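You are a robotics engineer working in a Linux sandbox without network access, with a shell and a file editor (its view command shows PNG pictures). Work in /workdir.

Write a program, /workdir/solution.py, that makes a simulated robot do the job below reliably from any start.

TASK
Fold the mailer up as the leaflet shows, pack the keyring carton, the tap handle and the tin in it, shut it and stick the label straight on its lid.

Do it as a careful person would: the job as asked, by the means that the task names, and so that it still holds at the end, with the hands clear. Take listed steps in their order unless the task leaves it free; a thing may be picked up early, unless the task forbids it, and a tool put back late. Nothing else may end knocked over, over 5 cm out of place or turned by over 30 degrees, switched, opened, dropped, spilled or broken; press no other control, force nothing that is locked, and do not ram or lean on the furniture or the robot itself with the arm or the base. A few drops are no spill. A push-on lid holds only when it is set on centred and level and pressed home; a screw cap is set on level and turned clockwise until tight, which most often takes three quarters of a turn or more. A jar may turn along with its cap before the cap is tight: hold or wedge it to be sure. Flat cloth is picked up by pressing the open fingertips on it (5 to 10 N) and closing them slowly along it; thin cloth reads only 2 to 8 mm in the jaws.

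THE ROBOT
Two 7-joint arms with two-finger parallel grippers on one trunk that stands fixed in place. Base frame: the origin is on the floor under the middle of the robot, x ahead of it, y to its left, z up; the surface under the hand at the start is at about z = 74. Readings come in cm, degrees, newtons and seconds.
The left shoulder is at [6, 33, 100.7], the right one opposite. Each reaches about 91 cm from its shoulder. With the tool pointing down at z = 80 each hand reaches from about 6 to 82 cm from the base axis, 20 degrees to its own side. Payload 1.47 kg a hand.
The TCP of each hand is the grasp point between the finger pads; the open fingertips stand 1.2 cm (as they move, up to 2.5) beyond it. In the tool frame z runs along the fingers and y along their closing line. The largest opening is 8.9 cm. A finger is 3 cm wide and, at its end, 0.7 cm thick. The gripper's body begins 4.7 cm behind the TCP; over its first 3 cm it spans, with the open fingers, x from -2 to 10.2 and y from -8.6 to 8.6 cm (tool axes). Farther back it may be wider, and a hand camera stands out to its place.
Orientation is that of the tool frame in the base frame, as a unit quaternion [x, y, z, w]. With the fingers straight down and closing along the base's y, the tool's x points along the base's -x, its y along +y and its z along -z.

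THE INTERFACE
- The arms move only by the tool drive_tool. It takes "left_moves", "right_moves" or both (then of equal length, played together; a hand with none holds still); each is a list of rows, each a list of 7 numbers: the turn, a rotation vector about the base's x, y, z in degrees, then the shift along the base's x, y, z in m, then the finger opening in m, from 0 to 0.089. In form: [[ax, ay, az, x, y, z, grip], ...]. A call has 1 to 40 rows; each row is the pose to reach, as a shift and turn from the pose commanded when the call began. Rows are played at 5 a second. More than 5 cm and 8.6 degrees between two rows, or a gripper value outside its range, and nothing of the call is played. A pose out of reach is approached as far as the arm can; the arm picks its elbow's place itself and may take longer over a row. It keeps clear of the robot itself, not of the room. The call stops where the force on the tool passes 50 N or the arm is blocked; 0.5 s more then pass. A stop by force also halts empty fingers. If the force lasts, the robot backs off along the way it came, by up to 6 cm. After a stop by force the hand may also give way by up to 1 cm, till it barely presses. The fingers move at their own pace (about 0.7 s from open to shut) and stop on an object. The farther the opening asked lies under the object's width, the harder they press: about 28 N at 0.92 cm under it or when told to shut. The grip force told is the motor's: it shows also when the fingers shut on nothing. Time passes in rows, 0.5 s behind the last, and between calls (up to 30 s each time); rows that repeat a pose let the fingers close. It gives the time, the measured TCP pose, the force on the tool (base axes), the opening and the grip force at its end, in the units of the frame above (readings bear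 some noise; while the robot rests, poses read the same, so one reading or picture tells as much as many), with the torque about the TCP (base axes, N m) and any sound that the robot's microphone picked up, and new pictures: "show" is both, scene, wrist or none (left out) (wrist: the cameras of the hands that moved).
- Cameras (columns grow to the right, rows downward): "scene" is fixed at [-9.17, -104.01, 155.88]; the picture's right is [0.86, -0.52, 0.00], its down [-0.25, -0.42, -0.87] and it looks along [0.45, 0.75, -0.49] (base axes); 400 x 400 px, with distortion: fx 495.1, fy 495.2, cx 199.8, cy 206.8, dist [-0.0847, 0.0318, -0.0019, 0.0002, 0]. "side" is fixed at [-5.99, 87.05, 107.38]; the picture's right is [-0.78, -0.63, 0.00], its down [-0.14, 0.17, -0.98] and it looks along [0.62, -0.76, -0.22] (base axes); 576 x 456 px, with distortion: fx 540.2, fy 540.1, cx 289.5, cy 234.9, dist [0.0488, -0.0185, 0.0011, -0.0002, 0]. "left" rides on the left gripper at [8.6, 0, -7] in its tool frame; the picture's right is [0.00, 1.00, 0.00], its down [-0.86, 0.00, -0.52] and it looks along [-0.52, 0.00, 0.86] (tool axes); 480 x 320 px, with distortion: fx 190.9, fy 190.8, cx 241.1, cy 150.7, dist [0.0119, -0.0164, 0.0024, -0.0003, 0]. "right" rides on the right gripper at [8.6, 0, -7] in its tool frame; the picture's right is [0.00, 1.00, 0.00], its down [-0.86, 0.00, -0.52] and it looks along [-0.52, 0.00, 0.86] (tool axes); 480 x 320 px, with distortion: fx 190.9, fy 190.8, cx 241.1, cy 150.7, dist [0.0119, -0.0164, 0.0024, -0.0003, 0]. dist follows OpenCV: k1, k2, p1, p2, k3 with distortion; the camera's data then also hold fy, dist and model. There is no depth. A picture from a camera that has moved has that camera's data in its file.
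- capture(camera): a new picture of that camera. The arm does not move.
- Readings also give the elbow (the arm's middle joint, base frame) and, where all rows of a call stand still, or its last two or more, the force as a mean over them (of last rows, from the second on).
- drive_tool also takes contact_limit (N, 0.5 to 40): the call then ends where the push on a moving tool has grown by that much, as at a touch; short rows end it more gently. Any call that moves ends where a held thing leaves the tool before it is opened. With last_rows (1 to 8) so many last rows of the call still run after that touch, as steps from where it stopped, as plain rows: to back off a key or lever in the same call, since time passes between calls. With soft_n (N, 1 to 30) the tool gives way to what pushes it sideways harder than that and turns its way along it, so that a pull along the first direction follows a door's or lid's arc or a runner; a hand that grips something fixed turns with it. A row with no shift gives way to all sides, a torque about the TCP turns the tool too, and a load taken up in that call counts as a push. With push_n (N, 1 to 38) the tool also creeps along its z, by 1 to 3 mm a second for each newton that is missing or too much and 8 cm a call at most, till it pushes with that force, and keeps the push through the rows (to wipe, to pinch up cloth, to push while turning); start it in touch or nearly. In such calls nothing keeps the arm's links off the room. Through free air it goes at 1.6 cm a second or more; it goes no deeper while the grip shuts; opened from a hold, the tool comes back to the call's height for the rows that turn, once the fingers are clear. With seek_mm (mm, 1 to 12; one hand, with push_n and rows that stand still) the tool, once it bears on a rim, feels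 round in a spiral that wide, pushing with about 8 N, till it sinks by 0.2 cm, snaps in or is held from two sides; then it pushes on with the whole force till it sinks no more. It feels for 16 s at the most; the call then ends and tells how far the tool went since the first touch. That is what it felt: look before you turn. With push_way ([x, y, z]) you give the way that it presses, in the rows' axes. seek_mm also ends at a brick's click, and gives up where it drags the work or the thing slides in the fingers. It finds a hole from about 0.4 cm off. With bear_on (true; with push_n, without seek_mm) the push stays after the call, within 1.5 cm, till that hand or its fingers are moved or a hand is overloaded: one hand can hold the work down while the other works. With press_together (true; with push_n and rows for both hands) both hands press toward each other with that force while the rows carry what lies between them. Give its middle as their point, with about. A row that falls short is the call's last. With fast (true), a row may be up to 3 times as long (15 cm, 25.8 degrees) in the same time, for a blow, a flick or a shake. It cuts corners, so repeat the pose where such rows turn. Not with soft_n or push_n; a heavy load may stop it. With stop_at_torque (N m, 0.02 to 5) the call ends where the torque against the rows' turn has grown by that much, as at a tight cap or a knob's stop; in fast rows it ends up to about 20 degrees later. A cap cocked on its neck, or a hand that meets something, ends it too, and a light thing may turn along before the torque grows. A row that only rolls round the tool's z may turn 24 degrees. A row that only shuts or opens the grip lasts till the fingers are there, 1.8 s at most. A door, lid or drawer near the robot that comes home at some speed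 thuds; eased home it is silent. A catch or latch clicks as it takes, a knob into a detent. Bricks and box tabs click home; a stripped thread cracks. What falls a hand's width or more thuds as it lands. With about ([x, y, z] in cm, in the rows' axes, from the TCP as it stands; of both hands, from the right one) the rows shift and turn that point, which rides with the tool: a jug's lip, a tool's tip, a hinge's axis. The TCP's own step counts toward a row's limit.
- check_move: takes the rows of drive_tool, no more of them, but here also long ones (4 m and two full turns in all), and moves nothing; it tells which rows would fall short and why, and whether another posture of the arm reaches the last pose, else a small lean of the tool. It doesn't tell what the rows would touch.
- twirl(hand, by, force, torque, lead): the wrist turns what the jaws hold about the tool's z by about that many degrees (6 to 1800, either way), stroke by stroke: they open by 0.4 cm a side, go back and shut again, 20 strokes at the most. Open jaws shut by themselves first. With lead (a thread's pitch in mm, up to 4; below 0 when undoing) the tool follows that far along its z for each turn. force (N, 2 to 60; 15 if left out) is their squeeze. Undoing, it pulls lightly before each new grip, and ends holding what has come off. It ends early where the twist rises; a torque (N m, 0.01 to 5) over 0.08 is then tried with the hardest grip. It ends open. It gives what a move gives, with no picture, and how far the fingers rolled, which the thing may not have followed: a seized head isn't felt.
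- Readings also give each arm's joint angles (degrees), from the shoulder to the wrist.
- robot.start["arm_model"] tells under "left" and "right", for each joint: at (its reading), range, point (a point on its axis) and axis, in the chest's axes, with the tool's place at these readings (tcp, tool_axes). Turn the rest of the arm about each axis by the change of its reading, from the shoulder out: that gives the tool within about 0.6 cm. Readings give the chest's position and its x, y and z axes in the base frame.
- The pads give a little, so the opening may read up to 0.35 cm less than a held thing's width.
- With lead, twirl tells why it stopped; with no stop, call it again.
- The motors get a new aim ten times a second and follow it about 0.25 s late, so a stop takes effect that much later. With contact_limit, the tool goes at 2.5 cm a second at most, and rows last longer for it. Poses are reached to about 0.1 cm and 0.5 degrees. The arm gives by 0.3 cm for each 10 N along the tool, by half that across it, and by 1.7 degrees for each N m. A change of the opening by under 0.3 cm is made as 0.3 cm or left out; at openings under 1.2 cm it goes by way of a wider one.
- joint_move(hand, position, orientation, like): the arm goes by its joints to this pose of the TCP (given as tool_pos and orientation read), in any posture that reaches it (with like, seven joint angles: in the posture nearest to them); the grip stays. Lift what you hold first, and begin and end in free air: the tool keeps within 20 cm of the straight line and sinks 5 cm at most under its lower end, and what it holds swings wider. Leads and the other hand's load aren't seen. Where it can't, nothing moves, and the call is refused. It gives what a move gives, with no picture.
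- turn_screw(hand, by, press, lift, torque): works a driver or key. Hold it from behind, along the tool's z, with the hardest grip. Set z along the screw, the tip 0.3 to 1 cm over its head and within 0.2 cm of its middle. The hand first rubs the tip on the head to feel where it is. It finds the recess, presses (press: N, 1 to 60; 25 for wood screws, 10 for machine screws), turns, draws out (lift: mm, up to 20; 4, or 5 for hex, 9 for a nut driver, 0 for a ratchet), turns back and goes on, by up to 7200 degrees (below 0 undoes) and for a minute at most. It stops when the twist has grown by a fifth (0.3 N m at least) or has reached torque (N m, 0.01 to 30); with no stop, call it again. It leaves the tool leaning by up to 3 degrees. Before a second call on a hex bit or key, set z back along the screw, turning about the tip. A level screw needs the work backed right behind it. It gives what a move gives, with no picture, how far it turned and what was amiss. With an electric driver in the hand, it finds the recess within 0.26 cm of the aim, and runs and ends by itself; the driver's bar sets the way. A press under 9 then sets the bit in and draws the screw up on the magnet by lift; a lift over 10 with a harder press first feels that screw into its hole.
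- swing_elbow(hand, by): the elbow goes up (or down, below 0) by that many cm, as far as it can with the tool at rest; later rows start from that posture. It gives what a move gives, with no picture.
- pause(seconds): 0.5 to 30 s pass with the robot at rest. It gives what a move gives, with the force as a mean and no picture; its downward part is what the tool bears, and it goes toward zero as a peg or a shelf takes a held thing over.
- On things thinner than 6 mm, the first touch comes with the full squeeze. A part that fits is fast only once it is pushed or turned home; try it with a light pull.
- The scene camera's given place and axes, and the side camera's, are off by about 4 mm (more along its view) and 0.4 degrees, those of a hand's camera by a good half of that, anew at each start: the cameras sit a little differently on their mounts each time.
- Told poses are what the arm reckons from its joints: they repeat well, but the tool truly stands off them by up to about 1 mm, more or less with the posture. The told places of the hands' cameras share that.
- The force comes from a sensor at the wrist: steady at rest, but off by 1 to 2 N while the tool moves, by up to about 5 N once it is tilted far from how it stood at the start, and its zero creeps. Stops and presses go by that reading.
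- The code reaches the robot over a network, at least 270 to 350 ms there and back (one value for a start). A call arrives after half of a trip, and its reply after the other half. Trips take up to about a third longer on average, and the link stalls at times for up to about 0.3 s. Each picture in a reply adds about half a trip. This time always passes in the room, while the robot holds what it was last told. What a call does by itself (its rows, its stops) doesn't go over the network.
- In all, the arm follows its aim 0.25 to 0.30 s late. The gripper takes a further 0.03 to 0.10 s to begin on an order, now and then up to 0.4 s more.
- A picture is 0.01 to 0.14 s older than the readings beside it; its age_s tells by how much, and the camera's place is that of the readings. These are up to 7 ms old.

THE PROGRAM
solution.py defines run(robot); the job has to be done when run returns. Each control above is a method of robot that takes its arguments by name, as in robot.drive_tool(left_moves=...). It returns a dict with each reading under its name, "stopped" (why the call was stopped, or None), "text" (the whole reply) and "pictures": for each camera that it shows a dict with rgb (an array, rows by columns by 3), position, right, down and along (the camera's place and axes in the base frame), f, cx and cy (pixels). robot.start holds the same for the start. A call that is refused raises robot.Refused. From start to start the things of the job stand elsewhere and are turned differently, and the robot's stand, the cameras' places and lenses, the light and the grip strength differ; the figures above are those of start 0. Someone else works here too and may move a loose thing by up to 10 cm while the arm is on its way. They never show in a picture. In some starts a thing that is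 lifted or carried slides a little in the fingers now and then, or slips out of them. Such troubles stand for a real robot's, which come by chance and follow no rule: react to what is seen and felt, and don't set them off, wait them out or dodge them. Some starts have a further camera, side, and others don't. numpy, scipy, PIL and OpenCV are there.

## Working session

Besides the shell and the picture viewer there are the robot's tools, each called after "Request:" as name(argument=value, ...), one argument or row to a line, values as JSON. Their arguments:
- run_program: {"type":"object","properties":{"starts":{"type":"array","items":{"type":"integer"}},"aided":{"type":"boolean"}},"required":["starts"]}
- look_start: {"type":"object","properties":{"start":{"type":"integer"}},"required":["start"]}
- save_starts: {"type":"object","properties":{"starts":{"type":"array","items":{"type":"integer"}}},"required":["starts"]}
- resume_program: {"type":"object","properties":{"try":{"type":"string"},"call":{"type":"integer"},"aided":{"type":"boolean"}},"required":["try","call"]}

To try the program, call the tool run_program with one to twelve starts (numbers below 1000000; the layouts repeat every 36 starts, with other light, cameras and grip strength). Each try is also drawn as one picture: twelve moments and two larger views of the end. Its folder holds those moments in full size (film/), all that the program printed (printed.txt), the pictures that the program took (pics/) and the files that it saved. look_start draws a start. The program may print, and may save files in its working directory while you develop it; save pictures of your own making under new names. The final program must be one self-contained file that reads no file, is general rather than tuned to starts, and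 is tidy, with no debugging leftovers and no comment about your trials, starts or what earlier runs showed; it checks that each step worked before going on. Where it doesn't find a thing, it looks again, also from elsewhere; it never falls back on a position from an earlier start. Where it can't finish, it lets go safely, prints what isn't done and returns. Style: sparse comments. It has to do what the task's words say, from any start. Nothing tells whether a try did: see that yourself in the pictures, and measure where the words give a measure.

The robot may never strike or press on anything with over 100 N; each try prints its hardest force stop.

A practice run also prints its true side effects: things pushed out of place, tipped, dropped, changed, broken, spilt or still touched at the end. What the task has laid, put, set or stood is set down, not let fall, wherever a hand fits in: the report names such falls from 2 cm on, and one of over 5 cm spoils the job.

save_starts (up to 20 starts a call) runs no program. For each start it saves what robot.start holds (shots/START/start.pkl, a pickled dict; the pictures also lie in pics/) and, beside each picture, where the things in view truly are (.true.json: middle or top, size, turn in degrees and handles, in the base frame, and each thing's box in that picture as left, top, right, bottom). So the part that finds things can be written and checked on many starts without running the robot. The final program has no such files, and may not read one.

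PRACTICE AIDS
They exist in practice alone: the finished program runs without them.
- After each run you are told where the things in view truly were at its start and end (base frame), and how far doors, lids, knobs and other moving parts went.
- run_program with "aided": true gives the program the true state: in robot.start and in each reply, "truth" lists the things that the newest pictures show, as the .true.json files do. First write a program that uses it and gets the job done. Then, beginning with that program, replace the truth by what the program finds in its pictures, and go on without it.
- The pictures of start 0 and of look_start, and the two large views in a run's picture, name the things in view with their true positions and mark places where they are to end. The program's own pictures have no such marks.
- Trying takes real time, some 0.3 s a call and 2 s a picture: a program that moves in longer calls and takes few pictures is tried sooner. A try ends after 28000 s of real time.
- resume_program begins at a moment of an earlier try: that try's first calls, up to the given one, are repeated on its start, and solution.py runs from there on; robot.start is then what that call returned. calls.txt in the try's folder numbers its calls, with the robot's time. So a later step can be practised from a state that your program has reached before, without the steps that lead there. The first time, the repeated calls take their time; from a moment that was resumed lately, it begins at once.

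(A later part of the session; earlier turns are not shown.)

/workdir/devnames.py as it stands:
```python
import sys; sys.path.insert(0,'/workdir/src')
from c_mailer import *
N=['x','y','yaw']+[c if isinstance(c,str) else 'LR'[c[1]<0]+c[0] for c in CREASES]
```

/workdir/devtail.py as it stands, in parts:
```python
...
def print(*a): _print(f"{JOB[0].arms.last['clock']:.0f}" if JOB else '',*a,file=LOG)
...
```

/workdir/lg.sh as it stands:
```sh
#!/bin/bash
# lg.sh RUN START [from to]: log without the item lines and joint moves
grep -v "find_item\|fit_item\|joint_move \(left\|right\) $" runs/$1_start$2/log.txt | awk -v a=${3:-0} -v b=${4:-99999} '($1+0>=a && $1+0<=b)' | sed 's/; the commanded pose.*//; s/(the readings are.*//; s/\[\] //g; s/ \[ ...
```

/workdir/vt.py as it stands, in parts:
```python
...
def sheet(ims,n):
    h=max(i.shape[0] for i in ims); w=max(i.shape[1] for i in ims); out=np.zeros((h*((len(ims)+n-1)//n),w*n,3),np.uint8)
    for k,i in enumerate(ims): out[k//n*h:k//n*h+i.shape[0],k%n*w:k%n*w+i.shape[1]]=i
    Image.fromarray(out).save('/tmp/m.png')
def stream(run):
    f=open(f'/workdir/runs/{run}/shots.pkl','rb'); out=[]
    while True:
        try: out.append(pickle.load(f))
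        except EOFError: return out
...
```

```bash
cd /workdir; cat t26.py t35.py vt.py rslide.py; ls runs | tail -30
```

```text
"""survey bench with degraded pictures: t26.py level [seed]"""
from vt import *
from f_layout import ROOM, BLANK
import os,zlib
def spoil(D,level,seed):
    rng=np.random.default_rng(seed); P={}; out=[]
    for d in D:
        n=d['name']
        if n not in P: P[n]=(np.exp(level*rng.uniform(-.13,.13,3)*[1,.4,1])*np.exp(level*rng.uniform(-.35,.25)),level*rng.uniform(0,1.0),level*rng.uniform(0,5))
        k=os.environ.get('K'); g,b,z=P[n]; m=np.exp(np.log(g).mean())
        if k: P[n]={'w':(np.exp(rng.uniform(-.2,.2)*np.array([1,0,-1])+rng.uniform(-.05,.05,3)),0,0),'c':(g/g[1],0,0),'b':(np.ones(3)*m,0,0),'s':(np.ones(3),b,0)}[k]
        g,b,z=P[n]; im=d['pic']['rgb'].astype(np.float32)
        if level:
            if b>0.2: im=cv2.GaussianBlur(im,(0,0),b)
            im=np.clip(im*g+rng.normal(0,z,im.shape),0,255)
        out.append({**d,'pic':{**d['pic'],'rgb':im.astype(np.uint8)}})
    return out,P
EDGE={}
for r in os.listdir('runs'):
    if r[:3] in ('065','068','069','070'):
        l=[l for l in open(f'runs/{r}/log.txt') if 'GOAL' in l]
        if l: EDGE[int(r.split('start')[1])%36]=float(l[0].split('edge')[1])
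def one(a):
    run,level,seed=a; cv2.setNumThreads(1)
    D=[d for d in stream(run) if isinstance(d,dict)][:5]; T={}
    for d in D: T.update(d['truth'])
    D,P=spoil(D,level,zlib.crc32(run.encode())+seed); m={}; V=views_of(D,m); E=mkeyes(); E.mounts=m; views=V[:4]; bad=[]
    st=E.find_blank([V[4]]+views); edge=E.table_edge(views); e0=EDGE[int(run.split('start')[1])%36]
    if abs(edge-e0)>1: bad.append(f'edge {edge} {e0}')
    if st is None: return run,['NO BLANK',{k:np.round(np.r_[v[0],v[1]],2).tolist() for k,v in P.items()}]
    t=T.get('mailer')
    if t and (norm(st[:2]-t['centre'][:2])>0.6 or abs(wrap(st[2]-t['yaw']-90))>1.5): bad.append(f'blank {st[:3]}')
    sc,L=max((E.find_label(v,Plan((edge,-60),(42,70),0.4),edge) for v in views[1::2]),key=lambda f:f[0]); t=T.get('label')
    err=norm(L.o[:2]-t['centre'][:2]) if t else 0
    if sc<0.9 or err>1.5: bad.append(f'label {sc:.2f} err {err:.1f}')
    for item in ITEMS:
        sc,F=max((E.find_item(item,v,Plan((edge,-65),(55,130),0.4),edge,st,L) for v in views[::2]),key=lambda f:f[0]); t=T.get(item.name)
        err=norm(F.o[:2]-t['centre'][:2]) if t else 0
        if err>2 or sc<0.5: bad.append(f'{item.name} {sc:.2f} err {err:.1f}')
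    return run,bad,E.table_end(views[0],edge)
if __name__=='__main__':
    from multiprocessing import Pool
    runs={r.split('start')[1]:r for r in sorted(os.listdir('runs')) if r[:3] in ('065','068','069','070')}
    R=Pool(2).map(one,[(r,float(sys.argv[1]),int((sys.argv+[0])[2])) for r in runs.values()])
    if sys.argv[1]=='0': pickle.dump({r[0]:r[2] for r in R},open('/tmp/ends.pkl','wb'))
    ends=pickle.load(open('/tmp/ends.pkl','rb'))
    for r in R:
        if len(r)>2 and abs(r[2]-ends[r[0]])>2: r[1].append(f'end {r[2]} {ends[r[0]]}')
        if r[1]: print(r[0],*r[1],sep=' | ')
    print(len(R),'runs')
from vt import *
run=sys.argv[1]; name=sys.argv[2]; item=[i for i in ITEMS if name in i.name][0]
D=[d for d in stream(run) if isinstance(d,dict)]; m={}; V=views_of(D[:5],m); E=mkeyes(); E.mounts=m
st=E.find_blank([V[4]]+V[:4]); edge=E.table_edge(V[:4]); L=Frame((60,-31),0); ims=[]
for t in sys.argv[3:]:
    d=min([d for d in D if d['name']=='left'],key=lambda d:abs(d['clock']-float(t))); v=views_of([d],m)[0]
    c=np.array([x for x in D if item.name in x['truth']][0]['truth'][item.name]['centre']); plan=around(c,15,0.25); points=plan.points(TABLE+1.1)
    off,shown=E.unlike_table(v,points,edge,plan.cell)
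    rgb=lookup(v.rgb,v.project(points)); raw=lookup(d['pic']['rgb'],v.project(points))
    print(t,np.exp(E.table_colour(v,edge))-10,m['casts']['left'],[raw[k,60].tolist() for k in range(30,120,15)],E.find_item(item,v,plan,edge,st,L)[0])
    for im in (rgb,128+off[...,[0,0,0]]*500,128+off[...,[1,1,1]]*500,128+off[...,[2,2,2]]*300): ims.append(cv2.resize(np.clip(im,0,255).astype(np.uint8),(300,300)))
sheet(ims,4)
import sys,pickle,time,json,glob
sys.path.insert(0,'/workdir/src')
from d_eyes import *
from b_arms import *
from PIL import Image
np.set_printoptions(precision=2,suppress=True,linewidth=170)
ST0=pickle.load(open('/workdir/shots/0/start.pkl','rb'))
class Shot(Arms):
    def __init__(A,d):
        A.d=d; A.chains={s:Chain(s,ST0['arm_model'][HAND[s]],ST0['chest position']) for s in HAND}
    def pose(A,s): return A.d['pose'][s][0],Rot.from_quat(A.d['pose'][s][1])
    def opening(A,s): return A.d['pose'][s][2]
    def joints(A,s): return np.reshape(A.d['q'][s],(1,7))
def mkeyes(A=None):
    E=Eyes.__new__(Eyes); E.arms,E.mailer,E.mounts,E.casts=A,M,{},{}; return E
def views_of(D,mounts=None):
    mounts={} if mounts is None else mounts
    out=[]; casts=mounts.setdefault('casts',{})
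    for d in D: casts[d['name']]=max(colour_cast(d['pic']['rgb']),casts.get(d['name'],(0,1)),key=lambda c:c[0])
    for d in D:
        E=mkeyes(Shot(d)); E.mounts,E.casts=mounts,casts; out.append(E.view(d['name'],d['pic']))
    return out
def start_shots(s):
    r=pickle.load(open(f'/workdir/shots/{s}/start.pkl','rb'))
    return [dict(name=n,pic=p,q={s:r[h+'_joint angles'] for s,h in HAND.items()},pose={s:(np.array(r[h+'_tool_pos']),r[h+'_orientation'],r[h+'_opening']) for s,h in HAND.items()}) for n,p in r['pictures'].items()]
M=Mailer()
def draw(v,state=None,z=2,crop=None):
    im=np.clip(v.rgb,0,255).astype(np.uint8); im[v.robot<900]=im[v.robot<900]*0.7+[60,0,0]
    im=cv2.resize(im,None,fx=z,fy=z,interpolation=cv2.INTER_CUBIC)
    if state is not None:
        P=M.edges(state,v.eye)[0]; o,c=M.telling(state,v.eye); k=v.shows(P); px=(v.project(P)+0.5)*z-0.5
        for m,col in ((o&k,(255,0,255)),(c&k,(255,255,0))):
            for p in px[m]: cv2.circle(im,tuple(np.round(p*4).astype(int)),4,col,-1,shift=2)
    return im
def sheet(ims,n):
    h=max(i.shape[0] for i in ims); w=max(i.shape[1] for i in ims); out=np.zeros((h*((len(ims)+n-1)//n),w*n,3),np.uint8)
    for k,i in enumerate(ims): out[k//n*h:k//n*h+i.shape[0],k%n*w:k%n*w+i.shape[1]]=i
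    Image.fromarray(out).save('/tmp/m.png')
def stream(run):
    f=open(f'/workdir/runs/{run}/shots.pkl','rb'); out=[]
    while True:
        try: out.append(pickle.load(f))
        except EOFError: return out
def looks(run):
    out,D=[],[]
    for d in stream(run):
        if isinstance(d,dict): D.append(d)
        else: out.append((D,*d[1:])); D=[]
    return out
def zoom(v,centre,size=22,px=320,state=None):
    c=v.project(np.array([centre],float))[0]; r=size*v.focal[0]/max(((centre-v.eye)@v.axes[2]),5); z=px/(2*r)
    A=np.array([[z,0,px/2-z*c[0]],[0,z,px/2-z*c[1]]]); im=cv2.warpAffine(np.clip(v.rgb*1.25,0,255).astype(np.uint8),A,(px,px),flags=cv2.INTER_CUBIC)
    if state is not None:
        P=M.edges(state,v.eye)[0]; o,k=M.telling(state,v.eye); s=v.shows(P); p=v.project(P)*z+A[:,2]
        for m,col in ((o&s,(255,0,255)),(k&s,(255,255,0))):
            for q in p[m]: cv2.circle(im,tuple(np.round(q*4).astype(int)),3,col,-1,shift=2)
    return im
def text(im,t): cv2.putText(im,t,(3,12),0,0.4,(255,255,0),1); return im
MODE=[int(abs(robot.start['left_tool_pos'][0]*1000)+robot.start['pictures']['scene']['rgb'].sum())%4]
def slide(A, paths, force):
    for s, path in paths.items():
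        away = path[:, :2] - SHOULDER[s]
        F, R = Frame(path[0], bearing(away[0] + away[-1]), path[0, 2]), tool(s, 0, 180, ramp(norm(away).max(), 35, 78, 5, 35))
        press(A, s, lambda h: F.tip([0, 0, h], R, x=-1.5), force, force / 24)
    real=type(A) is Arms and len(paths)>1
    mode='A'
    if real: MODE[0]+=1; mode='BCDC'[MODE[0]%4]; flush(); print('MODE',mode,'len',[round(norm(p[-1]-p[0]),1) for p in paths.values()])
    push=dict(push_n=force, push_way=[0, 0, -1])
    if mode=='D':
        paths={s:np.linspace(p[:-1],p[1:],2,False,axis=1).reshape(-1,3) for s,p in paths.items()}
        for k in range(0,len(paths[1])-1,39):
            A.together({s: [A.shifted(s, point - path[k]) for point in path[k+1:k+40]] for s, path in paths.items()},**push)
    else:
        A.together({s: [A.shifted(s, point - path[0]) for point in (*path[1:], path[-1])] for s, path in paths.items()},
               **{'A':push,'B':push|dict(contact_limit=22),'C':dict(contact_limit=22)}[mode])
    for s in paths:
        A.go(s, [A.shifted(s, 3.5 * UP)])
job=Job(robot)
job.make_room(); job.free_hands(); print('done')
075_start222
075_start224
075_start240
075_start241
075_start242
075_start243
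075_start244
075_start245
075_start246
075_start35
076_start500
076_start501
076_start502
076_start503
076_start504
076_start505
076_start506
076_start507
076_start508
076_start509
076_start510
076_start511
077_start14
077_start17
077_start21
077_start45
077_start50
077_start53
077_start57
077_start9
```

```bash
cd /workdir; cat src/e_moves.py
```

```text
from d_eyes import *
from b_arms import *


# Each stage below moves hand s of the arms A about the frame B. In a rehearsal the senses read NaN.

def bounded(value, low, high): return float(np.clip(np.nan_to_num(value), low, high))


def press(A, s, at, force, depth=0.67):
    """Presses down with that force; at(h) is the pose at the height h over the surface."""
    A.go(s, [at(6), at(1.5), at(0.6)], dwell=1)
    A.tare(s)
    A.go(s, [at(-depth)], step=0.25, dwell=1)
    felt = A.force(s)[2]
    if felt < 2:
        raise Trouble('there was nothing to press on')
    A.go(s, [A.shifted(s, -UP * bounded((force - felt) * depth / max(felt, 12 * depth), 0.2 - depth, 1))], dwell=1)


def slide(A, paths, force):
    """Presses on a thing with the shut fingers of one hand or both, and takes it along the hands' paths."""
    for s, path in paths.items():
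        away = path[:, :2] - SHOULDER[s]
        F, R = Frame(path[0], bearing(away[0] + away[-1]), path[0, 2]), tool(s, 0, 180, ramp(norm(away).max(), 35, 78, 5, 35))
        press(A, s, lambda h: F.tip([0, 0, h], R, x=-1.5), force, force / 24)
    A.together({s: [A.shifted(s, point - path[0]) for point in (*path[1:], path[-1])] for s, path in paths.items()},
               push_n=force, push_way=[0, 0, -1])
    for s in paths:
        A.go(s, [A.shifted(s, 3.5 * UP)])


def hold_base(A, B, s):
    press(A, s, lambda h: B.tip([0, -s * 0.5, CARD + h], tool(s, 45, 90), 4, x=-1.5), 25)


def hold_side(A, B, s):
    press(A, s, lambda h: B.tip([0, s * 18.5, CARD + h], tool(s, 50, 90), 7, x=-1.5), 25)


def hold_front(A, B, s):
    def at(d, grip, out=0, down=0): return B.tip([-HALF_U - out, s * (3.3 + d * sin(45)), 5.2 + d * cos(45) - down], tool(s, 45, 90), grip)
    A.go(s, [at(6, 5, 1), at(0, 5, 1), at(0, 2, 0.2), at(0, 0)], dwell=3)
    if not_within(A.opening(s), 0.12, 1):
        raise Trouble('the front wall is not between the fingers')
    A.go(s, [at(0, 0, 0, 0.5)], dwell=1)


def hold_wall(A, B, s):
    """The fingers are nearly shut before they come level with the packed things."""
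    def at(d, grip, out=0): return B.tip([-1.6 - out, s * 8.98, 4.7 + d], tool(s, 0, 0, 20), grip)
    A.go(s, [at(6, 4, 1), at(3.5, 4), at(1.6, 4), at(1.6, 4), at(1.6, 1.7)], dwell=3)
    A.go(s, [at(0, 1.7), at(0, 0)], step=0.6, dwell=3)
    if not_within(A.opening(s), 0.3, 1.6):
        raise Trouble('the side wall is not between the fingers')
    A.go(s, [at(-0.4, 0)], dwell=1)


def pry(A, B, s, spot, way, along, R, grip, push, lift):
    """One finger raises the card's edge by friction, then the other, still low, takes it over.

    Returns the hand's tilt and pose(shift, lean, yaw) for the low finger, the shift counted from the edge as it lay.
    """
    spot, way, along = (np.array([*p, 0.0]) for p in (spot, way, along))
    span, forward = grip + 0.4, B.R.apply(way)
    x, y = np.copysign(1.5, R.apply([1, 0, 0]) @ way), np.copysign(span / 2, -R.apply([0, 1, 0]) @ along)
    tilt, behind = np.degrees(np.arcsin(lift / span)), -way * span * sin(4)

    def pose(shift, lean, yaw=-4):
        turn = Rot.from_rotvec(np.cross(along, way) * np.radians(yaw)) * Rot.from_rotvec(np.cross(along, UP) * np.radians(lean))
        return B.tip(spot + shift, turn * R, grip, x, y)

    def first(h, gap=0, lean=-1): return pose(behind - way * gap + UP * h, lean, 4)
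    A.go(s, [first(4, 0.8), first(1.5, 0.8), first(0.6, 0.8)], dwell=1)
    A.tare(s)
    A.go(s, [first(-0.13, 0.8)], step=0.25, dwell=2)
    sink = bounded((4 - A.force(s)[2]) / 25, -0.15, 0.2)
    for down in (sink, 0, 0):
        A.go(s, [A.shifted(s, -UP * down)], dwell=7, push_n=push + 1, push_way=forward.tolist())
        if not -A.force(s) @ forward < 0.7 * push:
            break
    spot = spot + B.R.inv().apply(A.pose(s)[0] - first(0)[0])
    A.go(s, [first(0.28)], dwell=1)
    spot = spot + way * bounded((push + A.force(s) @ forward) / 17, -0.2, 0.35)
    A.go(s, [first(0.28), first(0.28), first(0.38, 0, tilt)], turn=4)
    A.go(s, [pose(UP * 0.38, tilt, 0), pose(UP * 0.38, tilt)])
    return tilt, pose


def lift_front(A, B, s):
    tilt, pose = pry(A, B, s, (-HALF_U - WALL, s * 2), (1, 0), (0, -s), tool(s), 3.6, 9, 0.8)
    def arc(a, back=0): return pose(np.array([WALL * (1 - cos(a)) + ramp(a, 20, 45, 0.05, -0.2) - back, 0, WALL * sin(a) - 0.4]), tilt)
    A.go(s, [arc(a) for a in range(10, 66, 5)], dwell=2)
    A.go(s, [arc(50, 0.5), arc(35, 0.5), arc(25, 1.5)])


def lift_back(A, B, s):
    """Raises the back wall by the front edge of the lid's wing."""
    r, slant = 15.28, 18.7
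    tilt, pose = pry(A, B, s, (HALF_U + r, s * 9.9), -ray(s * slant), s * ray(90 + s * slant), tool(s, 0, slant), 2.6, 5.5, 0.9)

    def arc(a, back=0):
        shift = np.array([r * (cos(a) - 1) + back, 0, r * sin(a) - 0.5 - ramp(a, 55, 80, 0, 1)])
        return pose(shift, ramp(a, 10, 45, tilt, -45), ramp(a, 10, 60, -4, -slant))
    A.go(s, [arc(a) for a in np.arange(5, 71, 2.5)], dwell=2)
    A.go(s, [arc(a, 0.5) for a in range(60, 29, -10)] + [arc(25, 2)])


def behind_wing(B, s, a, back=0):
    lap = ramp(a, 55, 80, 1.5, 2.5) * cos(45)
    r = 15.2 - lap * (a > 90)
    p = [HALF_U + r * cos(a) + 0.14 * sin(a) + back, s * (10 - lap), r * sin(a) - lap * (a <= 90)]
    return B.tip(p, rz(s * ramp(a, 20, 70, 12, 0)) * tool(s, 45), x=1.5)


def fold_back(A, B, s):
    """A crease keeps little more than half of a bend, so the wall goes nearly flat to stand upright afterwards."""
    def low(a, r=6): return B.tip([HALF_U + r * cos(a) + 0.14 * sin(a), s * 5, 0.44 + r * sin(a) - 0.14 * cos(a)], tool(s, 30), x=1.5)
    start = int(np.clip(B.angles['back'] - 12, 15, 60))
    A.go(s, [behind_wing(B, s, start, 2)] + [behind_wing(B, s, a) for a in range(start + 3, 133, 5)] + [behind_wing(B, s, 135)])
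    A.go(s, [low(133, 10), low(135, 7)] + [low(a) for a in (140, 145, 150, 155, 160, 164, 166, 168, 170, 172)], dwell=30)
    A.go(s, [low(135, 7), low(133, 10)] + [behind_wing(B, s, a) for a in range(130, 69, -10)])


def square_back(A, B, s):
    start = min(B.angles['back'] - 15, 62)
    A.go(s, [behind_wing(B, s, start, 1)] + [behind_wing(B, s, a) for a in np.linspace(start + 2, 99, 8)], dwell=6)
    A.go(s, [behind_wing(B, s, a) for a in (95, 85, 75)] + [behind_wing(B, s, 68, 1)])


def fold_front(A, B, s):
    def at(a, back=0):
        r = WALL - 1.2 * (a > 90)
        p = [-HALF_U - r * cos(a) - 0.14 * sin(a) - back, s * 3, 0.14 + r * sin(a) - 0.14 * cos(a) - 1.2 * (a <= 90)]
        return B.tip(p, tool(s, 0, 0, ramp(a, 90, 130, 0, 10)), x=-1.5)
    A.go(s, [at(15, 1.5)] + [at(a) for a in range(15, 136, 5)], dwell=8)
    A.go(s, [at(a) for a in range(125, 59, -10)] + [at(60, 1.5)])


def fold_back_ear(A, B, s):
    def at(u, v, h, swing, lean): return B.tip([HALF_U + u, s * (EAR_V + v), h], rz(s * swing) * tool(s, lean, 90))
    behind = ramp(B.angles['back ear', s], -35, 10, 4.8, 2.8) + ramp(B.angles['back'], 60, 90, 1.2, 0)
    A.go(s, [at(behind, 7, 4.6, -8, 54), at(behind, 3.5, 2.1, -8, 54)])
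    A.go(s, [at(0, 3.5, 2.1, -8, 54), at(-1.8, 3.2, 2.1, 8, 55), at(-3, 2.6, 2.1, 35, 56), at(-3.7, 1.2, 2.4, 48, 51),
             at(-3.7, -1, 2.6, 54, 49), at(-2.9, -2.8, 2.6, 59, 49), at(-1.3, -3.4, 2.3, 62, 51)], step=1.2, dwell=5)
    A.go(s, [at(-4, -3.4, 3.5, 58, 49), at(-6, -2.5, 6, 50, 47), at(-8, -1, 11, 30, 42)], step=2)


def fold_front_ear(A, B, s):
    def at(u, v, h=2.4): return B.tip([-HALF_U - u, s * (EAR_V + v), h], tool(s, 25, 0, 5))
    A.go(s, [at(5.5, 3.6, 9), at(5.5, 3.6)])
    A.go(s, [at(*p) for p in ((1, 3.6), (-1, 3.3), (-2.6, 2.4), (-3.2, 0.6), (-3.5, -1.2), (-3.6, -2.6), (-3.2, -3.4), (-2.4, -3.5))], step=1.1, dwell=3)
    A.go(s, [at(-3.8, -3.2, 3), at(-4.2, -2.8, 6), at(-4.2, -1.5, 9)], step=2)


def side_point(outer, roll, r=INNER):
    """(out, up) from the side's crease to the underside of its inner wall, r along it."""
    return OUTER * ray(outer) + TOP * ray(outer + min(0.7 * roll, 90)) + r * ray(outer + roll) + 0.14 * ray(outer + roll - 90) + [0, 0.14]


def side_bends(B, s): return B.angles['outer', s], B.angles['top', s] + B.angles['inner', s]
def side_raised(B, s): return side_point(*side_bends(B, s))[1] > 3.2
def side_rolled(B, s): return min(np.subtract(side_bends(B, s), (25, 75))) > 0


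def lift_side(A, B, s):
    full = OUTER + TOP + INNER
    tilt, pose = pry(A, B, s, (1.5, s * (HALF_V + full)), (0, -s), (-1, 0), tool(s, 0, 90), 3.6, 7, 0.8)

    def arc(outer, roll, lean=tilt, yaw=-4):
        out, up = side_point(outer, roll)
        return pose(np.array([0, s * (out - full), up - 0.3]), lean, yaw)
    A.go(s, [arc(*bend) for bend in ((2, 5), (3, 9), (4, 14), (6, 22), (10, 30), (16, 36))], step=0.8)
    A.go(s, [arc(18, 36, -28), arc(18, 36, -28, 0), arc(18, 36, -28, 4)])
    A.go(s, [on_side(B, s, 30, 38, grip=3.6), on_side(B, s, 42, 40, grip=2.5)], step=1.2)


def on_side(B, s, outer, roll, depth=2.5, back=0, grip=0):
    """The fingers reach that deep past the side's edge and push it, later the face. They turn about the corner that touches."""
    out, up = side_point(outer, roll) - [0, depth] if outer + roll < 90 else side_point(outer, roll, INNER - depth)
    R = tool(s, 0, ramp(outer, 47, 90, 93, 0), np.interp(outer, (30, 47, 70, 90), (22, 16, 16, 8)))
    return B.tip([-2.1, s * (HALF_V + out + back), up], R, grip, 1.5, s * (grip / 2 - 0.4))


def roll_side(A, B, s):
    """Stands the outer wall up and lays the inner wall over the box. A side that has sprung back is pushed low, or only its top would bend."""
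    outer, roll, depth, start = 47, 42, 2.5, side_bends(B, s)
    if side_raised(B, s):
        (outer, roll), depth = np.maximum(start, (outer, roll)), np.clip(side_point(*start)[1] - 0.9, depth, 5)
        A.go(s, [on_side(B, s, *start, depth, 2)] + [on_side(B, s, *bend, depth) for bend in np.linspace(start, (outer, roll), 5)], step=1.2)
    A.go(s, [on_side(B, s, a, roll, depth) for a in np.linspace(outer, 90, 6)], step=1.2)
    A.go(s, [on_side(B, s, 90, *place) for place in np.linspace((roll, depth), (94, 2.1), 6)], step=1, dwell=2)
    A.go(s, [side_jaw(B, s, *side_point(90, 82, 4.2), grip) for grip in np.linspace(0, 8.4, 7)], step=1.5, dwell=3)
    if not A.go(s, [side_jaw(B, s, -4.6, 5.5, 8.4), side_jaw(B, s, -4.5, 5.2, 6)], step=0.7, contact_limit=10):
        raise Trouble('the hand came down on the side')


def side_jaw(B, s, v, h, grip, finger=-1, lean=0):
    """The inner (-1) or the outer finger at (v, h) from the side's crease. The hand leans clear of the lid's wing."""
    return B.tip([-0.6, s * (HALF_V + v), h], tool(s, lean, 0, ramp(B.angles['wing', s], 5, 20, 7, 15)), grip, y=s * finger * grip / 2)


def right_side(A, B, s):
    """Stands a rolled side up again that has sprung back. Pressed too soon, its inner wall would catch on the ears."""
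    def at(outer, gap, r, tilt=24): return side_jaw(B, s, *(r * ray(outer) + gap * ray(outer - 90)), 5.2, 1, min(90 - outer + tilt, 56))
    outer = float(np.clip(side_bends(B, s)[0], 35, 90))
    A.go(s, [at(outer, 1, r) for r in (11, 8, 6.5, 5.7)], step=1.5)
    A.go(s, [at(a, 0.25, 5.6) for a in np.linspace(outer, 90, 8)], step=1, dwell=1)
    A.go(s, [at(90, 0.25, 5.6, tilt) for tilt in (16, 8, 0)], turn=4)


def close_side(A, B, s):
    """Pinches the inner wall down against the outer, low, where its tab has to slide over the base."""
    places = (-4.5, 4.8, 5), (-4.3, 4, 4.5), (-3.9, 2.8, 4.1), (-3.4, 1.9, 3.6), (-2.8, 1.4, 3)
    if not A.go(s, [side_jaw(B, s, *place) for place in places], step=0.8, dwell=1, contact_limit=24):
        raise Trouble('the inner wall does not go down')
    A.go(s, [side_jaw(B, s, 0.14, 1.3, grip, 1) for grip in (2.5, 2, 1.5)])
    for _ in range(5):
        A.go(s, [(*side_jaw(B, s, 0.14, 1.3, 1, 1)[:2], 0)], dwell=6)
        if not A.opening(s) > 1.1:
            break
    if A.opening(s) < 0.6:
        raise Trouble('the side is not between the fingers')
    A.go(s, [A.shifted(s, 0, 2.5), A.shifted(s, 0, 2.5), A.shifted(s, UP * 8, 2.5)])


def seat_side(A, B, s):
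    def at(h): return B.tip([-0.6, s * 8.6, h], tool(s, 0, 35))
    A.go(s, [at(9), at(9), at(7.8)])
    A.go(s, [at(6)], step=0.3, dwell=2)
    A.go(s, [A.shifted(s, 3 * UP)])


def over_item(F, item, h, spare=None):
    """The hand holds the item h over the table; with spare, its fingers are that much wider than the item."""
    return *F.tip([0, 0, h + 0.6], tool(1, 0, 0, item.pitch), item.width)[:2], item.width + (spare or -item.squeeze)


def pick_up(A, F, s, item):
    A.go(s, [over_item(F, item, 6, 2), over_item(F, item, 2, 2)])
    if not A.go(s, [over_item(F, item, 0, 2)], step=0.7, contact_limit=6):
        raise Trouble(f'a finger came down on something by the {item.name}')
    A.go(s, [over_item(F, item, 0, 0.3), over_item(F, item, 0)], dwell=3)
    if not_within(A.opening(s) - item.width, 0.4 - item.squeeze, 0.5):
        raise Trouble(f'the {item.name} is not between the fingers')
    A.loaded = True
    A.go(s, [over_item(F, item, 2.5)], step=1.3)


def bring(A, B, s, item, F):
    """Carries the item low over the table to the box's side, and turns it as it is to lie."""
    u, v, _ = B.local(F.o)
    stops = [Frame(B.at([min(u, 16), max(v, 28), 0]), F.yaw), Frame(B.at([0, 28, 0]), F.yaw), Frame(B.at([0, 28, 0]), B.yaw + item.turn)]
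    A.go(s, [over_item(G, item, 2.5) for G in stops], step=2.5, turn=7)


def over_box(B, item, u, v, h, spare=None):
    return *B.tip([item.u + u, v, h + 0.6], tool(1, 0, item.turn, item.pitch or 14), item.width)[:2], item.width + (spare or -item.squeeze)


def stow(A, B, s, item, floor, slid=(0, 0)):
    """Lifts the item over the wall and sets it down on what lies in the box."""
    def at(u, v, *rest): return over_box(B, item, u - slid[0], v - slid[1], *rest)
    A.go(s, [at(-3, 18, 2.8), at(-3, 18, 8.4), at(-0.7, 0, 8.4)], step=2.5)
    for u in (0, 0.6, -0.6):
        A.go(s, [at(u - 0.3, 0, 7.8)])
        A.go(s, [at(u, 0, 5.5), at(u, 0, floor - 0.8)], step=0.6, contact_limit=4)
        if not A.pose(s)[0][2] > at(u, 0, floor + 1)[0][2]:
            break
        A.go(s, [at(u - 0.3, 0, 8.4)])
    else:
        raise Trouble(f'the {item.name} does not go down into the box')
    A.loaded = False
    A.go(s, [A.shifted(s, 0, item.width + 0.5)], dwell=2)
    A.go(s, [at(u - 0.8, 0, floor + 6, 0.5), at(u - 2, 0, floor + 11, 0.5)])


def put_back(A, B, s, item, F):
    u, v, _ = B.local(A.cmd[s][0])
    if abs(v) < 16:
        A.go(s, [over_box(B, item, *p) for p in ((u - item.u, v, 8.4), (-3, 18, 8.4), (-3, 18, 2.8))], step=2.5)
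    A.go(s, [over_item(F, item, 2.5)], step=2.5)
    A.go(s, [over_item(F, item, -0.5)], step=0.6, contact_limit=4)
    A.loaded = False
    A.go(s, [A.shifted(s, 0, item.width + 2)], dwell=2)


def fold_wing(A, B, s):
    def at(u, v, swing, h=11.8): return B.tip([HALF_U + u, s * (8.22 + v), h], rz(s * swing) * tool(s, 48, 90))
    A.go(s, [at(3, 8, -8, 14), at(3, 4.8, -8)])
    A.go(s, [at(0, 4.8, -8), at(-2.5, 4.4, 8), at(-4.2, 3.2, 30), at(-5, 1.2, 45), at(-4.7, -1.5, 55), at(-3.5, -3.4, 62), at(-1.6, -4.3, 66)], step=1.2, dwell=8)
    A.go(s, [at(-4.5, -4, 62), at(-7, -2.5, 55, 13), at(-8, 0, 38, 16)], step=2)


def fold_flap(A, B, s):
    """Takes the upright flap loosely between the fingers, from the side, and rolls it forward."""
    def at(a, grip, out=0):
        r = 3.6 + out * cos(75)
        p = [HALF_U - 0.4 - r * sin(a), s * (4.5 + out * sin(75)), CARD / 2 + WALL + LID + r * cos(a)]
        return B.tip(p, ry(-a) * tool(s, 75, 270), grip)
    A.go(s, [at(0, 5, 5), at(0, 5), at(0, 1.5), at(0, 0.7)], dwell=2)
    A.go(s, [at(a, 0.7) for a in range(8, 97, 8)], dwell=5)
    A.go(s, [at(85, 0.7), at(70, 0.7), at(55, 0.7), at(55, 3), at(55, 3), at(55, 3, 4)])


def lid_point(lid, r, gap=0):
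    """(u, h) of a point r along the lid, on its outer side."""
    return np.array([HALF_U, CARD / 2 + WALL]) + r * ray(90 + lid) + gap * ray(lid)


def limp(B): return B.angles['lid'] > 14


def on_flap(B, s, lid, flap, up=0):
    """The flap's edge lies under the shut fingers at first; later their corner pushes its face."""
    lap = 3.3 if limp(B) else 2.3
    u, h = lid_point(lid, LID) + FLAP * ray(90 + lid + flap) + 0.14 * ray(lid + flap) - lap * ray(90 + max(lid + flap, 94))
    return B.tip([u, -s * 2.6, h + up], tool(s, 12, 0, 4), x=-1.5)


def on_lid(B, s, lid, gap=0, r=5.5):
    u, h = lid_point(lid, r, 0.15 + 0.3 * sin(lid) + gap)
    return B.tip([u, s * ramp(r, 0, 5.5, 2.8, 4.5), h], rz(-s * 14) * tool(s, 55, 0, -18), x=1.5)


def tuck_flap(A, B, s):
    """Hand s bends the flap under while the other lowers the lid. Their pushes cancel, so the box stays in place.

    A lid that was bent before comes down by itself; then the other hand stands behind the box meanwhile.
    """
    lid, flap = B.angles['lid'], B.angles['flap']
    def behind(gap): return on_lid(B, -s, 0, gap, -2.8) if limp(B) else on_lid(B, -s, lid, gap + 0.8)
    p, *rest = behind(0.5)
    A.go(-s, [(p + B.R.apply([0, -s * 5, 1]), *rest), behind(1.8), behind(0.3)])
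    A.go(s, [on_flap(B, s, lid, flap, 4), on_flap(B, s, lid, flap, 1.5)], dwell=1)
    A.tare(s)
    bent = min(lid + 10, 48)
    A.go(s, [on_flap(B, s, *bend) for bend in np.linspace((lid, flap), (bent, 106), 7)], step=1.2)
    if norm(A.force(s)) < 1.2:
        raise Trouble('the finger has missed the flap')
    lids = np.linspace(bent, 64, 18)
    rows = {s: [on_flap(B, s, angle, min(106 + 2.4 * k, 128, 179 - angle)) for k, angle in enumerate(lids)]}
    if limp(B):
        A.together(rows)
        A.go(s, [on_flap(B, s, 62, 119, -2.2)], step=0.4)
        A.go(-s, [behind(1.2), on_lid(B, -s, 0, 1.2, 4), on_lid(B, -s, 45, 1.5)], step=3)
        A.go(-s, [on_lid(B, -s, angle) for angle in (50, 57, 64)], step=0.7)
    else:
        A.together(rows | {-s: [on_lid(B, -s, angle, max(1.6 - 0.4 * k, 0)) for k, angle in enumerate(lids)]})
    A.go(s, [A.shifted(s, B.R.apply(d)) for d in ([-1, 0, 0.3], [-2, s, 2], [-5, s * 8, 7])], step=1.5)


def press_lid(A, B, s):
    A.go(s, [on_lid(B, s, angle) for angle in np.linspace(max(B.angles['lid'], 52) + 4, 96, 7)], step=0.6, dwell=5, contact_limit=38)
    A.go(s, [A.shifted(s, 4 * UP)])


def label_grip(F, swing, slope, v=0, h=0, grip=0, u=0):
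    """The right hand lies on its side and holds the label's near right corner."""
    return F.tip([u - 0.1 - 3 * cos(swing), v - 2.6, h], rx(-slope) * rz(-swing) * tool(-1, 90, 180), grip, x=-1.5)


def peel_label(A, F, s, swing):
    def at(*place): return label_grip(F, swing, *place)
    A.go(s, [at(30, -8, 8, 2.4, -8 * sin(swing)), at(14, -6, 1.5, 2.4, -6 * sin(swing)), at(14, 0, 0.1, 2.4)], dwell=1)
    A.go(s, [at(14, 0, 0.1, 1), at(14, 0, 0.1)], dwell=3)
    A.go(s, [at(*p) for p in ((25, 0.1, 0.5), (35, 0.3, 1), (45, 0.7, 1.8), (45, 1.4, 3), (45, 2.2, 4.4), (45, 2.5, 7))], step=0.4, turn=3)
    A.go(s, [at(45, 0, 12, 0, -3)])


def lay_label(A, F, s, swing):
    def at(*place): return label_grip(F, swing, *place)
    A.go(s, [at(45, 1.5, 12), at(45, 1.5, 8)], step=3, turn=6, dwell=2)
    A.go(s, [at(*p) for p in ((45, 1.8, 5.5), (45, 1.4, 4.5), (43, 0.8, 3.2), (40, 0.4, 2.2), (36, 0.2, 1.5), (33, 0.15, 1.1))], step=0.5, dwell=1)


def pin_label(A, F, s):
    A.go(s, [F.tip([0, v, h], tool(s, 40, 270), x=1.5) for v, h in ((6, 5), (2.5, 1.5))])
    A.go(s, [F.tip([0, 2.5, h], tool(s, 40, 270), x=1.5) for h in (0.5, -0.5)], step=1, dwell=2)


def leave_label(A, F, s, swing):
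    def at(*place): return label_grip(F, swing, *place)
    A.go(s, [at(33, 0.42, 1.52, 1.4)], dwell=3)
    A.go(s, [at(33, 0.45 - d, 1.5 + 0.1 * d, 1.4, -0.3 * d) for d in (0.7, 1.5, 3, 6)], step=0.7)


def smooth_label(A, F, s):
    """Presses the label down, from the end that is stuck on to the other."""
    for v in (3.4, 1.7, 0, -1.7, -3.4):
        A.go(s, [F.tip([0, v, h], tool(s), 0) for h in (2.5, 1.2, 0.5, 0.15, -0.2, -0.5, -0.5, -0.5, 2.5)])
```

```bash
cd /workdir; W=160 ./lg.sh 077 45 | tail -30; python3 - <<'E'
from vt import *
D=[d for d in stream('077_start45') if isinstance(d,dict)]
print([(d['name'],round(d['clock'])) for d in D])
E
```

```text
11 BLANK [69.0, 0.5, 199.6] err [0.1, 0.0, -0.4]
11   label 1.31 @60.1,-31.6,18 off -0.5,0.2,4
11   label 1.05 @60.5,-31.2,12 off -0.1,0.6,-2
76 Traceback (most recent call last):
  File "solution.py", line 2040, in run
    if 'resume' in DEV: globals()['robot']=Spy(robot); exec(open('/workdir/'+DEV['resume']).read(),globals())
                                                       ~~~~^^^^^^^^^^^^^^^^^^^^^^^^^^^^^^^^^^^^^^^^^^^^^^^^^^
  File "<string>", line 21, in <module>
  File "solution.py", line 1621, in make_room
    layout = self.survey()
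  File "solution.py", line 1524, in survey
    self.seek(item)
    ~~~~~~~~~^^^^^^
  File "solution.py", line 1549, in seek
    raise Unfinished(f"the {item.name} wasn't found")
<run_path>.Unfinished: the tap handle wasn't found

[('left', 6), ('right', 6), ('left', 11), ('right', 11), ('scene', 11), ('left', 17), ('left', 20), ('left', 22), ('left', 24), ('left', 26), ('left', 29), ('left', 33), ('left', 35), ('left', 38), ('left', 40), ('left', 42), ('left', 45), ('left', 47), ('left', 49), ('left', 53), ('left', 56), ('left', 59), ('left', 62), ('left', 64), ('left', 66), ('left', 69), ('left', 73), ('left', 76)]
```

```bash
cd /workdir; cat t18.py t32.py t27.py | head -120
```

```text
"""bench of find_item: true score and best false score"""
from t17 import *
import lay
def cases():
    out=[]
    for run in sorted(os.path.basename(p) for p in glob.glob('/workdir/runs/06[05]_start*')):
        try: edge=edge_of(run)
        except Exception: continue
        D=[d for d in stream(run) if isinstance(d,dict) and d['name'] in ('left','right')]
        S=[d for d in D if 'survey' in d['tag']]; L=[d for d in D if 'lookouts' in d['tag'] and d['name']=='left']
        st=next(d['state'] for d in D if d['state'] is not None)
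        for d in [S[0],S[2]]+L[:8]:
            out.append((run,edge,d,st if d['state'] is None else d['state']))
    return out
if not os.path.exists('/tmp/cases.pkl'): pickle.dump(cases(),open('/tmp/cases.pkl','wb'))
C=pickle.load(open('/tmp/cases.pkl','rb'))
def one(c):
    run,edge,d,st=c; v=views_of([d])[0]; out=[]
    for item in ITEMS:
        t=d['truth'].get(item.name)
        if not t: continue
        p=np.array(t['centre'])
        if norm(p[:2]-st[:2])<11 or not v.shows(p+np.array([[3,3,0],[-3,3,0],[3,-3,0],[-3,-3,0]])).all(): continue
        far='survey' in d['tag']
        plan=Plan((edge,-65),(55,130),0.4) if far else around(p,15,0.25)
        if not far and norm(v.eye[:2]-p[:2])>22: continue
        sc,F=E_.find_item(item,v,plan,edge,st,Frame((50,-90),0)); ok=norm(F.o[:2]-p[:2])<1.6
        G,found=E_.fit_item(item,v,F)
        out.append((item.name,far,ok,sc,found,run,int(d['clock']),norm(G.o[:2]-p[:2]),abs(wrap(G.yaw-t['yaw'],item.period or 1))))
    return out
if __name__=='__main__':
    from multiprocessing import Pool
    cv2.setNumThreads(1)
    R=sum(Pool(2).map(one,C),[])
    for item in ITEMS:
        for far in (1,0):
            r=[x for x in R if x[0]==item.name and x[1]==far]; g=[x for x in r if x[2]]
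            print(item.name,'far' if far else 'near',len(r),'score',np.percentile([x[3] for x in g],[0,5,25,50]),'found',np.percentile([x[4] for x in g],[0,5,50]),'err',np.percentile([x[7] for x in g],[50,100]),np.percentile([x[8] for x in g],[50,100]),'wrong',[(x[5][2:],x[6],round(x[3],2)) for x in r if not x[2]])
from t31 import *
E_=mkeyes()
R={k:[] for k in (0,2)}
for c in C:
    if c[3]==1: continue
    item,v,F,p,edge=setup(c); R[c[3]].append((*E_.held_off(item,v,F,edge),F.local(p)[0],c[0],[E_.held_off(item,v,Frame(F.at([d,0,0]),F.yaw,F.o[2]),edge) for d in (-6,-5,-4,-3,-2,2,3,4,5,6)]))
for k in R:
    e=np.array([r[0]-r[2] for r in R[k]]); print(ITEMS[k].name,len(e),np.percentile(e,[0,5,25,50,75,95,100]),np.percentile([r[1] for r in R[k]],[0,3,10,50]),[(round(a,1),round(f,2),round(b,1),r) for a,f,b,r,_ in R[k] if abs(a-b)>.7 or abs(b)>1 or f<.5])
    print(' false accepts',[sum(abs(r[4][j][0])<1.5 and r[4][j][1]>.6 for r in R[k]) for j in range(10)])
print('ferrule near:',[(c[0],np.round(E_.held_off(*setup(c)[:3],c[1]),2)) for c in C if c[3]==2 and setup(c)[2].local(setup(c)[1].eye)[0]<0])
"""tracker + close item + label bench with degraded pictures: t27.py level runs..."""
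from t26 import *
import devnames
def jobs(run):
    f=open(f'/workdir/runs/{run}/jobs.pkl','rb'); return pickle.load(f)
def one(a):
    run,level=a; cv2.setNumThreads(1); S=stream(run); idx=[k for k,d in enumerate(S) if isinstance(d,dict)]
    D,P=spoil([S[k] for k in idx],level,zlib.crc32(run.encode()))
    for k,d in zip(idx,D): S[k]=d
    m=jobs(run)['mounts']; views_of(D[:5],m); E=mkeyes(); E.mounts=m; out=[]; cur=[]; n=0; qs=[]
    for d in S:
        if isinstance(d,dict): cur.append(d); continue
        _,before,exp,true,known,used=d; V=views_of([x for x in cur if x['name']!='scene' and x['tag'].endswith('look')][-2:],m); t=cur[-1]['clock']; cur=[]; n+=1
        st=E.track(V,before,exp)
        if st is None: out.append(f'{t:.0f} LOST'); continue
        qs.append(E.quality(V,st))
        e=np.abs(st-true); e0=np.abs(used-true); lim=np.r_[.5,.5,2,np.full(len(CREASES),9)]
        bad=[k for k in np.flatnonzero((e>lim)&(e>e0+lim/2))]
        if bad: out.append(f'{t:.0f} '+' '.join(f'{devnames.N[k]}{st[k]:.0f}/{true[k]:.0f}'+('' if k<3 or CREASES[k-3] in known else '?') for k in bad))
    return run,n,round(min(qs),2),out,{k:np.round(np.r_[v[0],v[1],v[2]],1).tolist() for k,v in P.items() if k!='scene'}
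if __name__=='__main__':
    from multiprocessing import Pool
    for r in Pool(2).imap(one,[(r,float(sys.argv[1])) for r in sys.argv[2:]]): print(*r[:4],r[4] if r[3] else '',flush=True)
```

```bash
cd /workdir; python3 - <<'E'
from vt import *
D=[d for d in stream('077_start45') if isinstance(d,dict)]
sheet([D[k]['pic']['rgb'] for k in (0,2,1,5,6,7)],3)
im=D[5]['pic']['rgb']
for y in range(20,200,30): print([im[y,x].tolist() for x in range(30,480,70)])
E
```

```text
[[253, 235, 196], [115, 170, 120], [139, 208, 147], [254, 254, 210], [133, 127, 107], [89, 88, 80], [255, 255, 255]]
[[233, 215, 176], [117, 168, 120], [146, 209, 149], [254, 254, 209], [172, 170, 159], [255, 255, 255], [254, 253, 254]]
[[210, 191, 156], [255, 255, 226], [140, 205, 146], [220, 193, 148], [201, 199, 187], [255, 254, 255], [255, 255, 255]]
[[176, 160, 129], [255, 237, 196], [255, 249, 199], [252, 188, 157], [233, 233, 221], [254, 255, 255], [151, 148, 142]]
[[157, 144, 116], [242, 222, 180], [255, 250, 199], [255, 248, 193], [255, 255, 251], [255, 255, 255], [106, 102, 97]]
[[209, 204, 184], [227, 207, 166], [255, 236, 185], [218, 218, 214], [227, 227, 212], [254, 254, 254], [106, 102, 97]]
```

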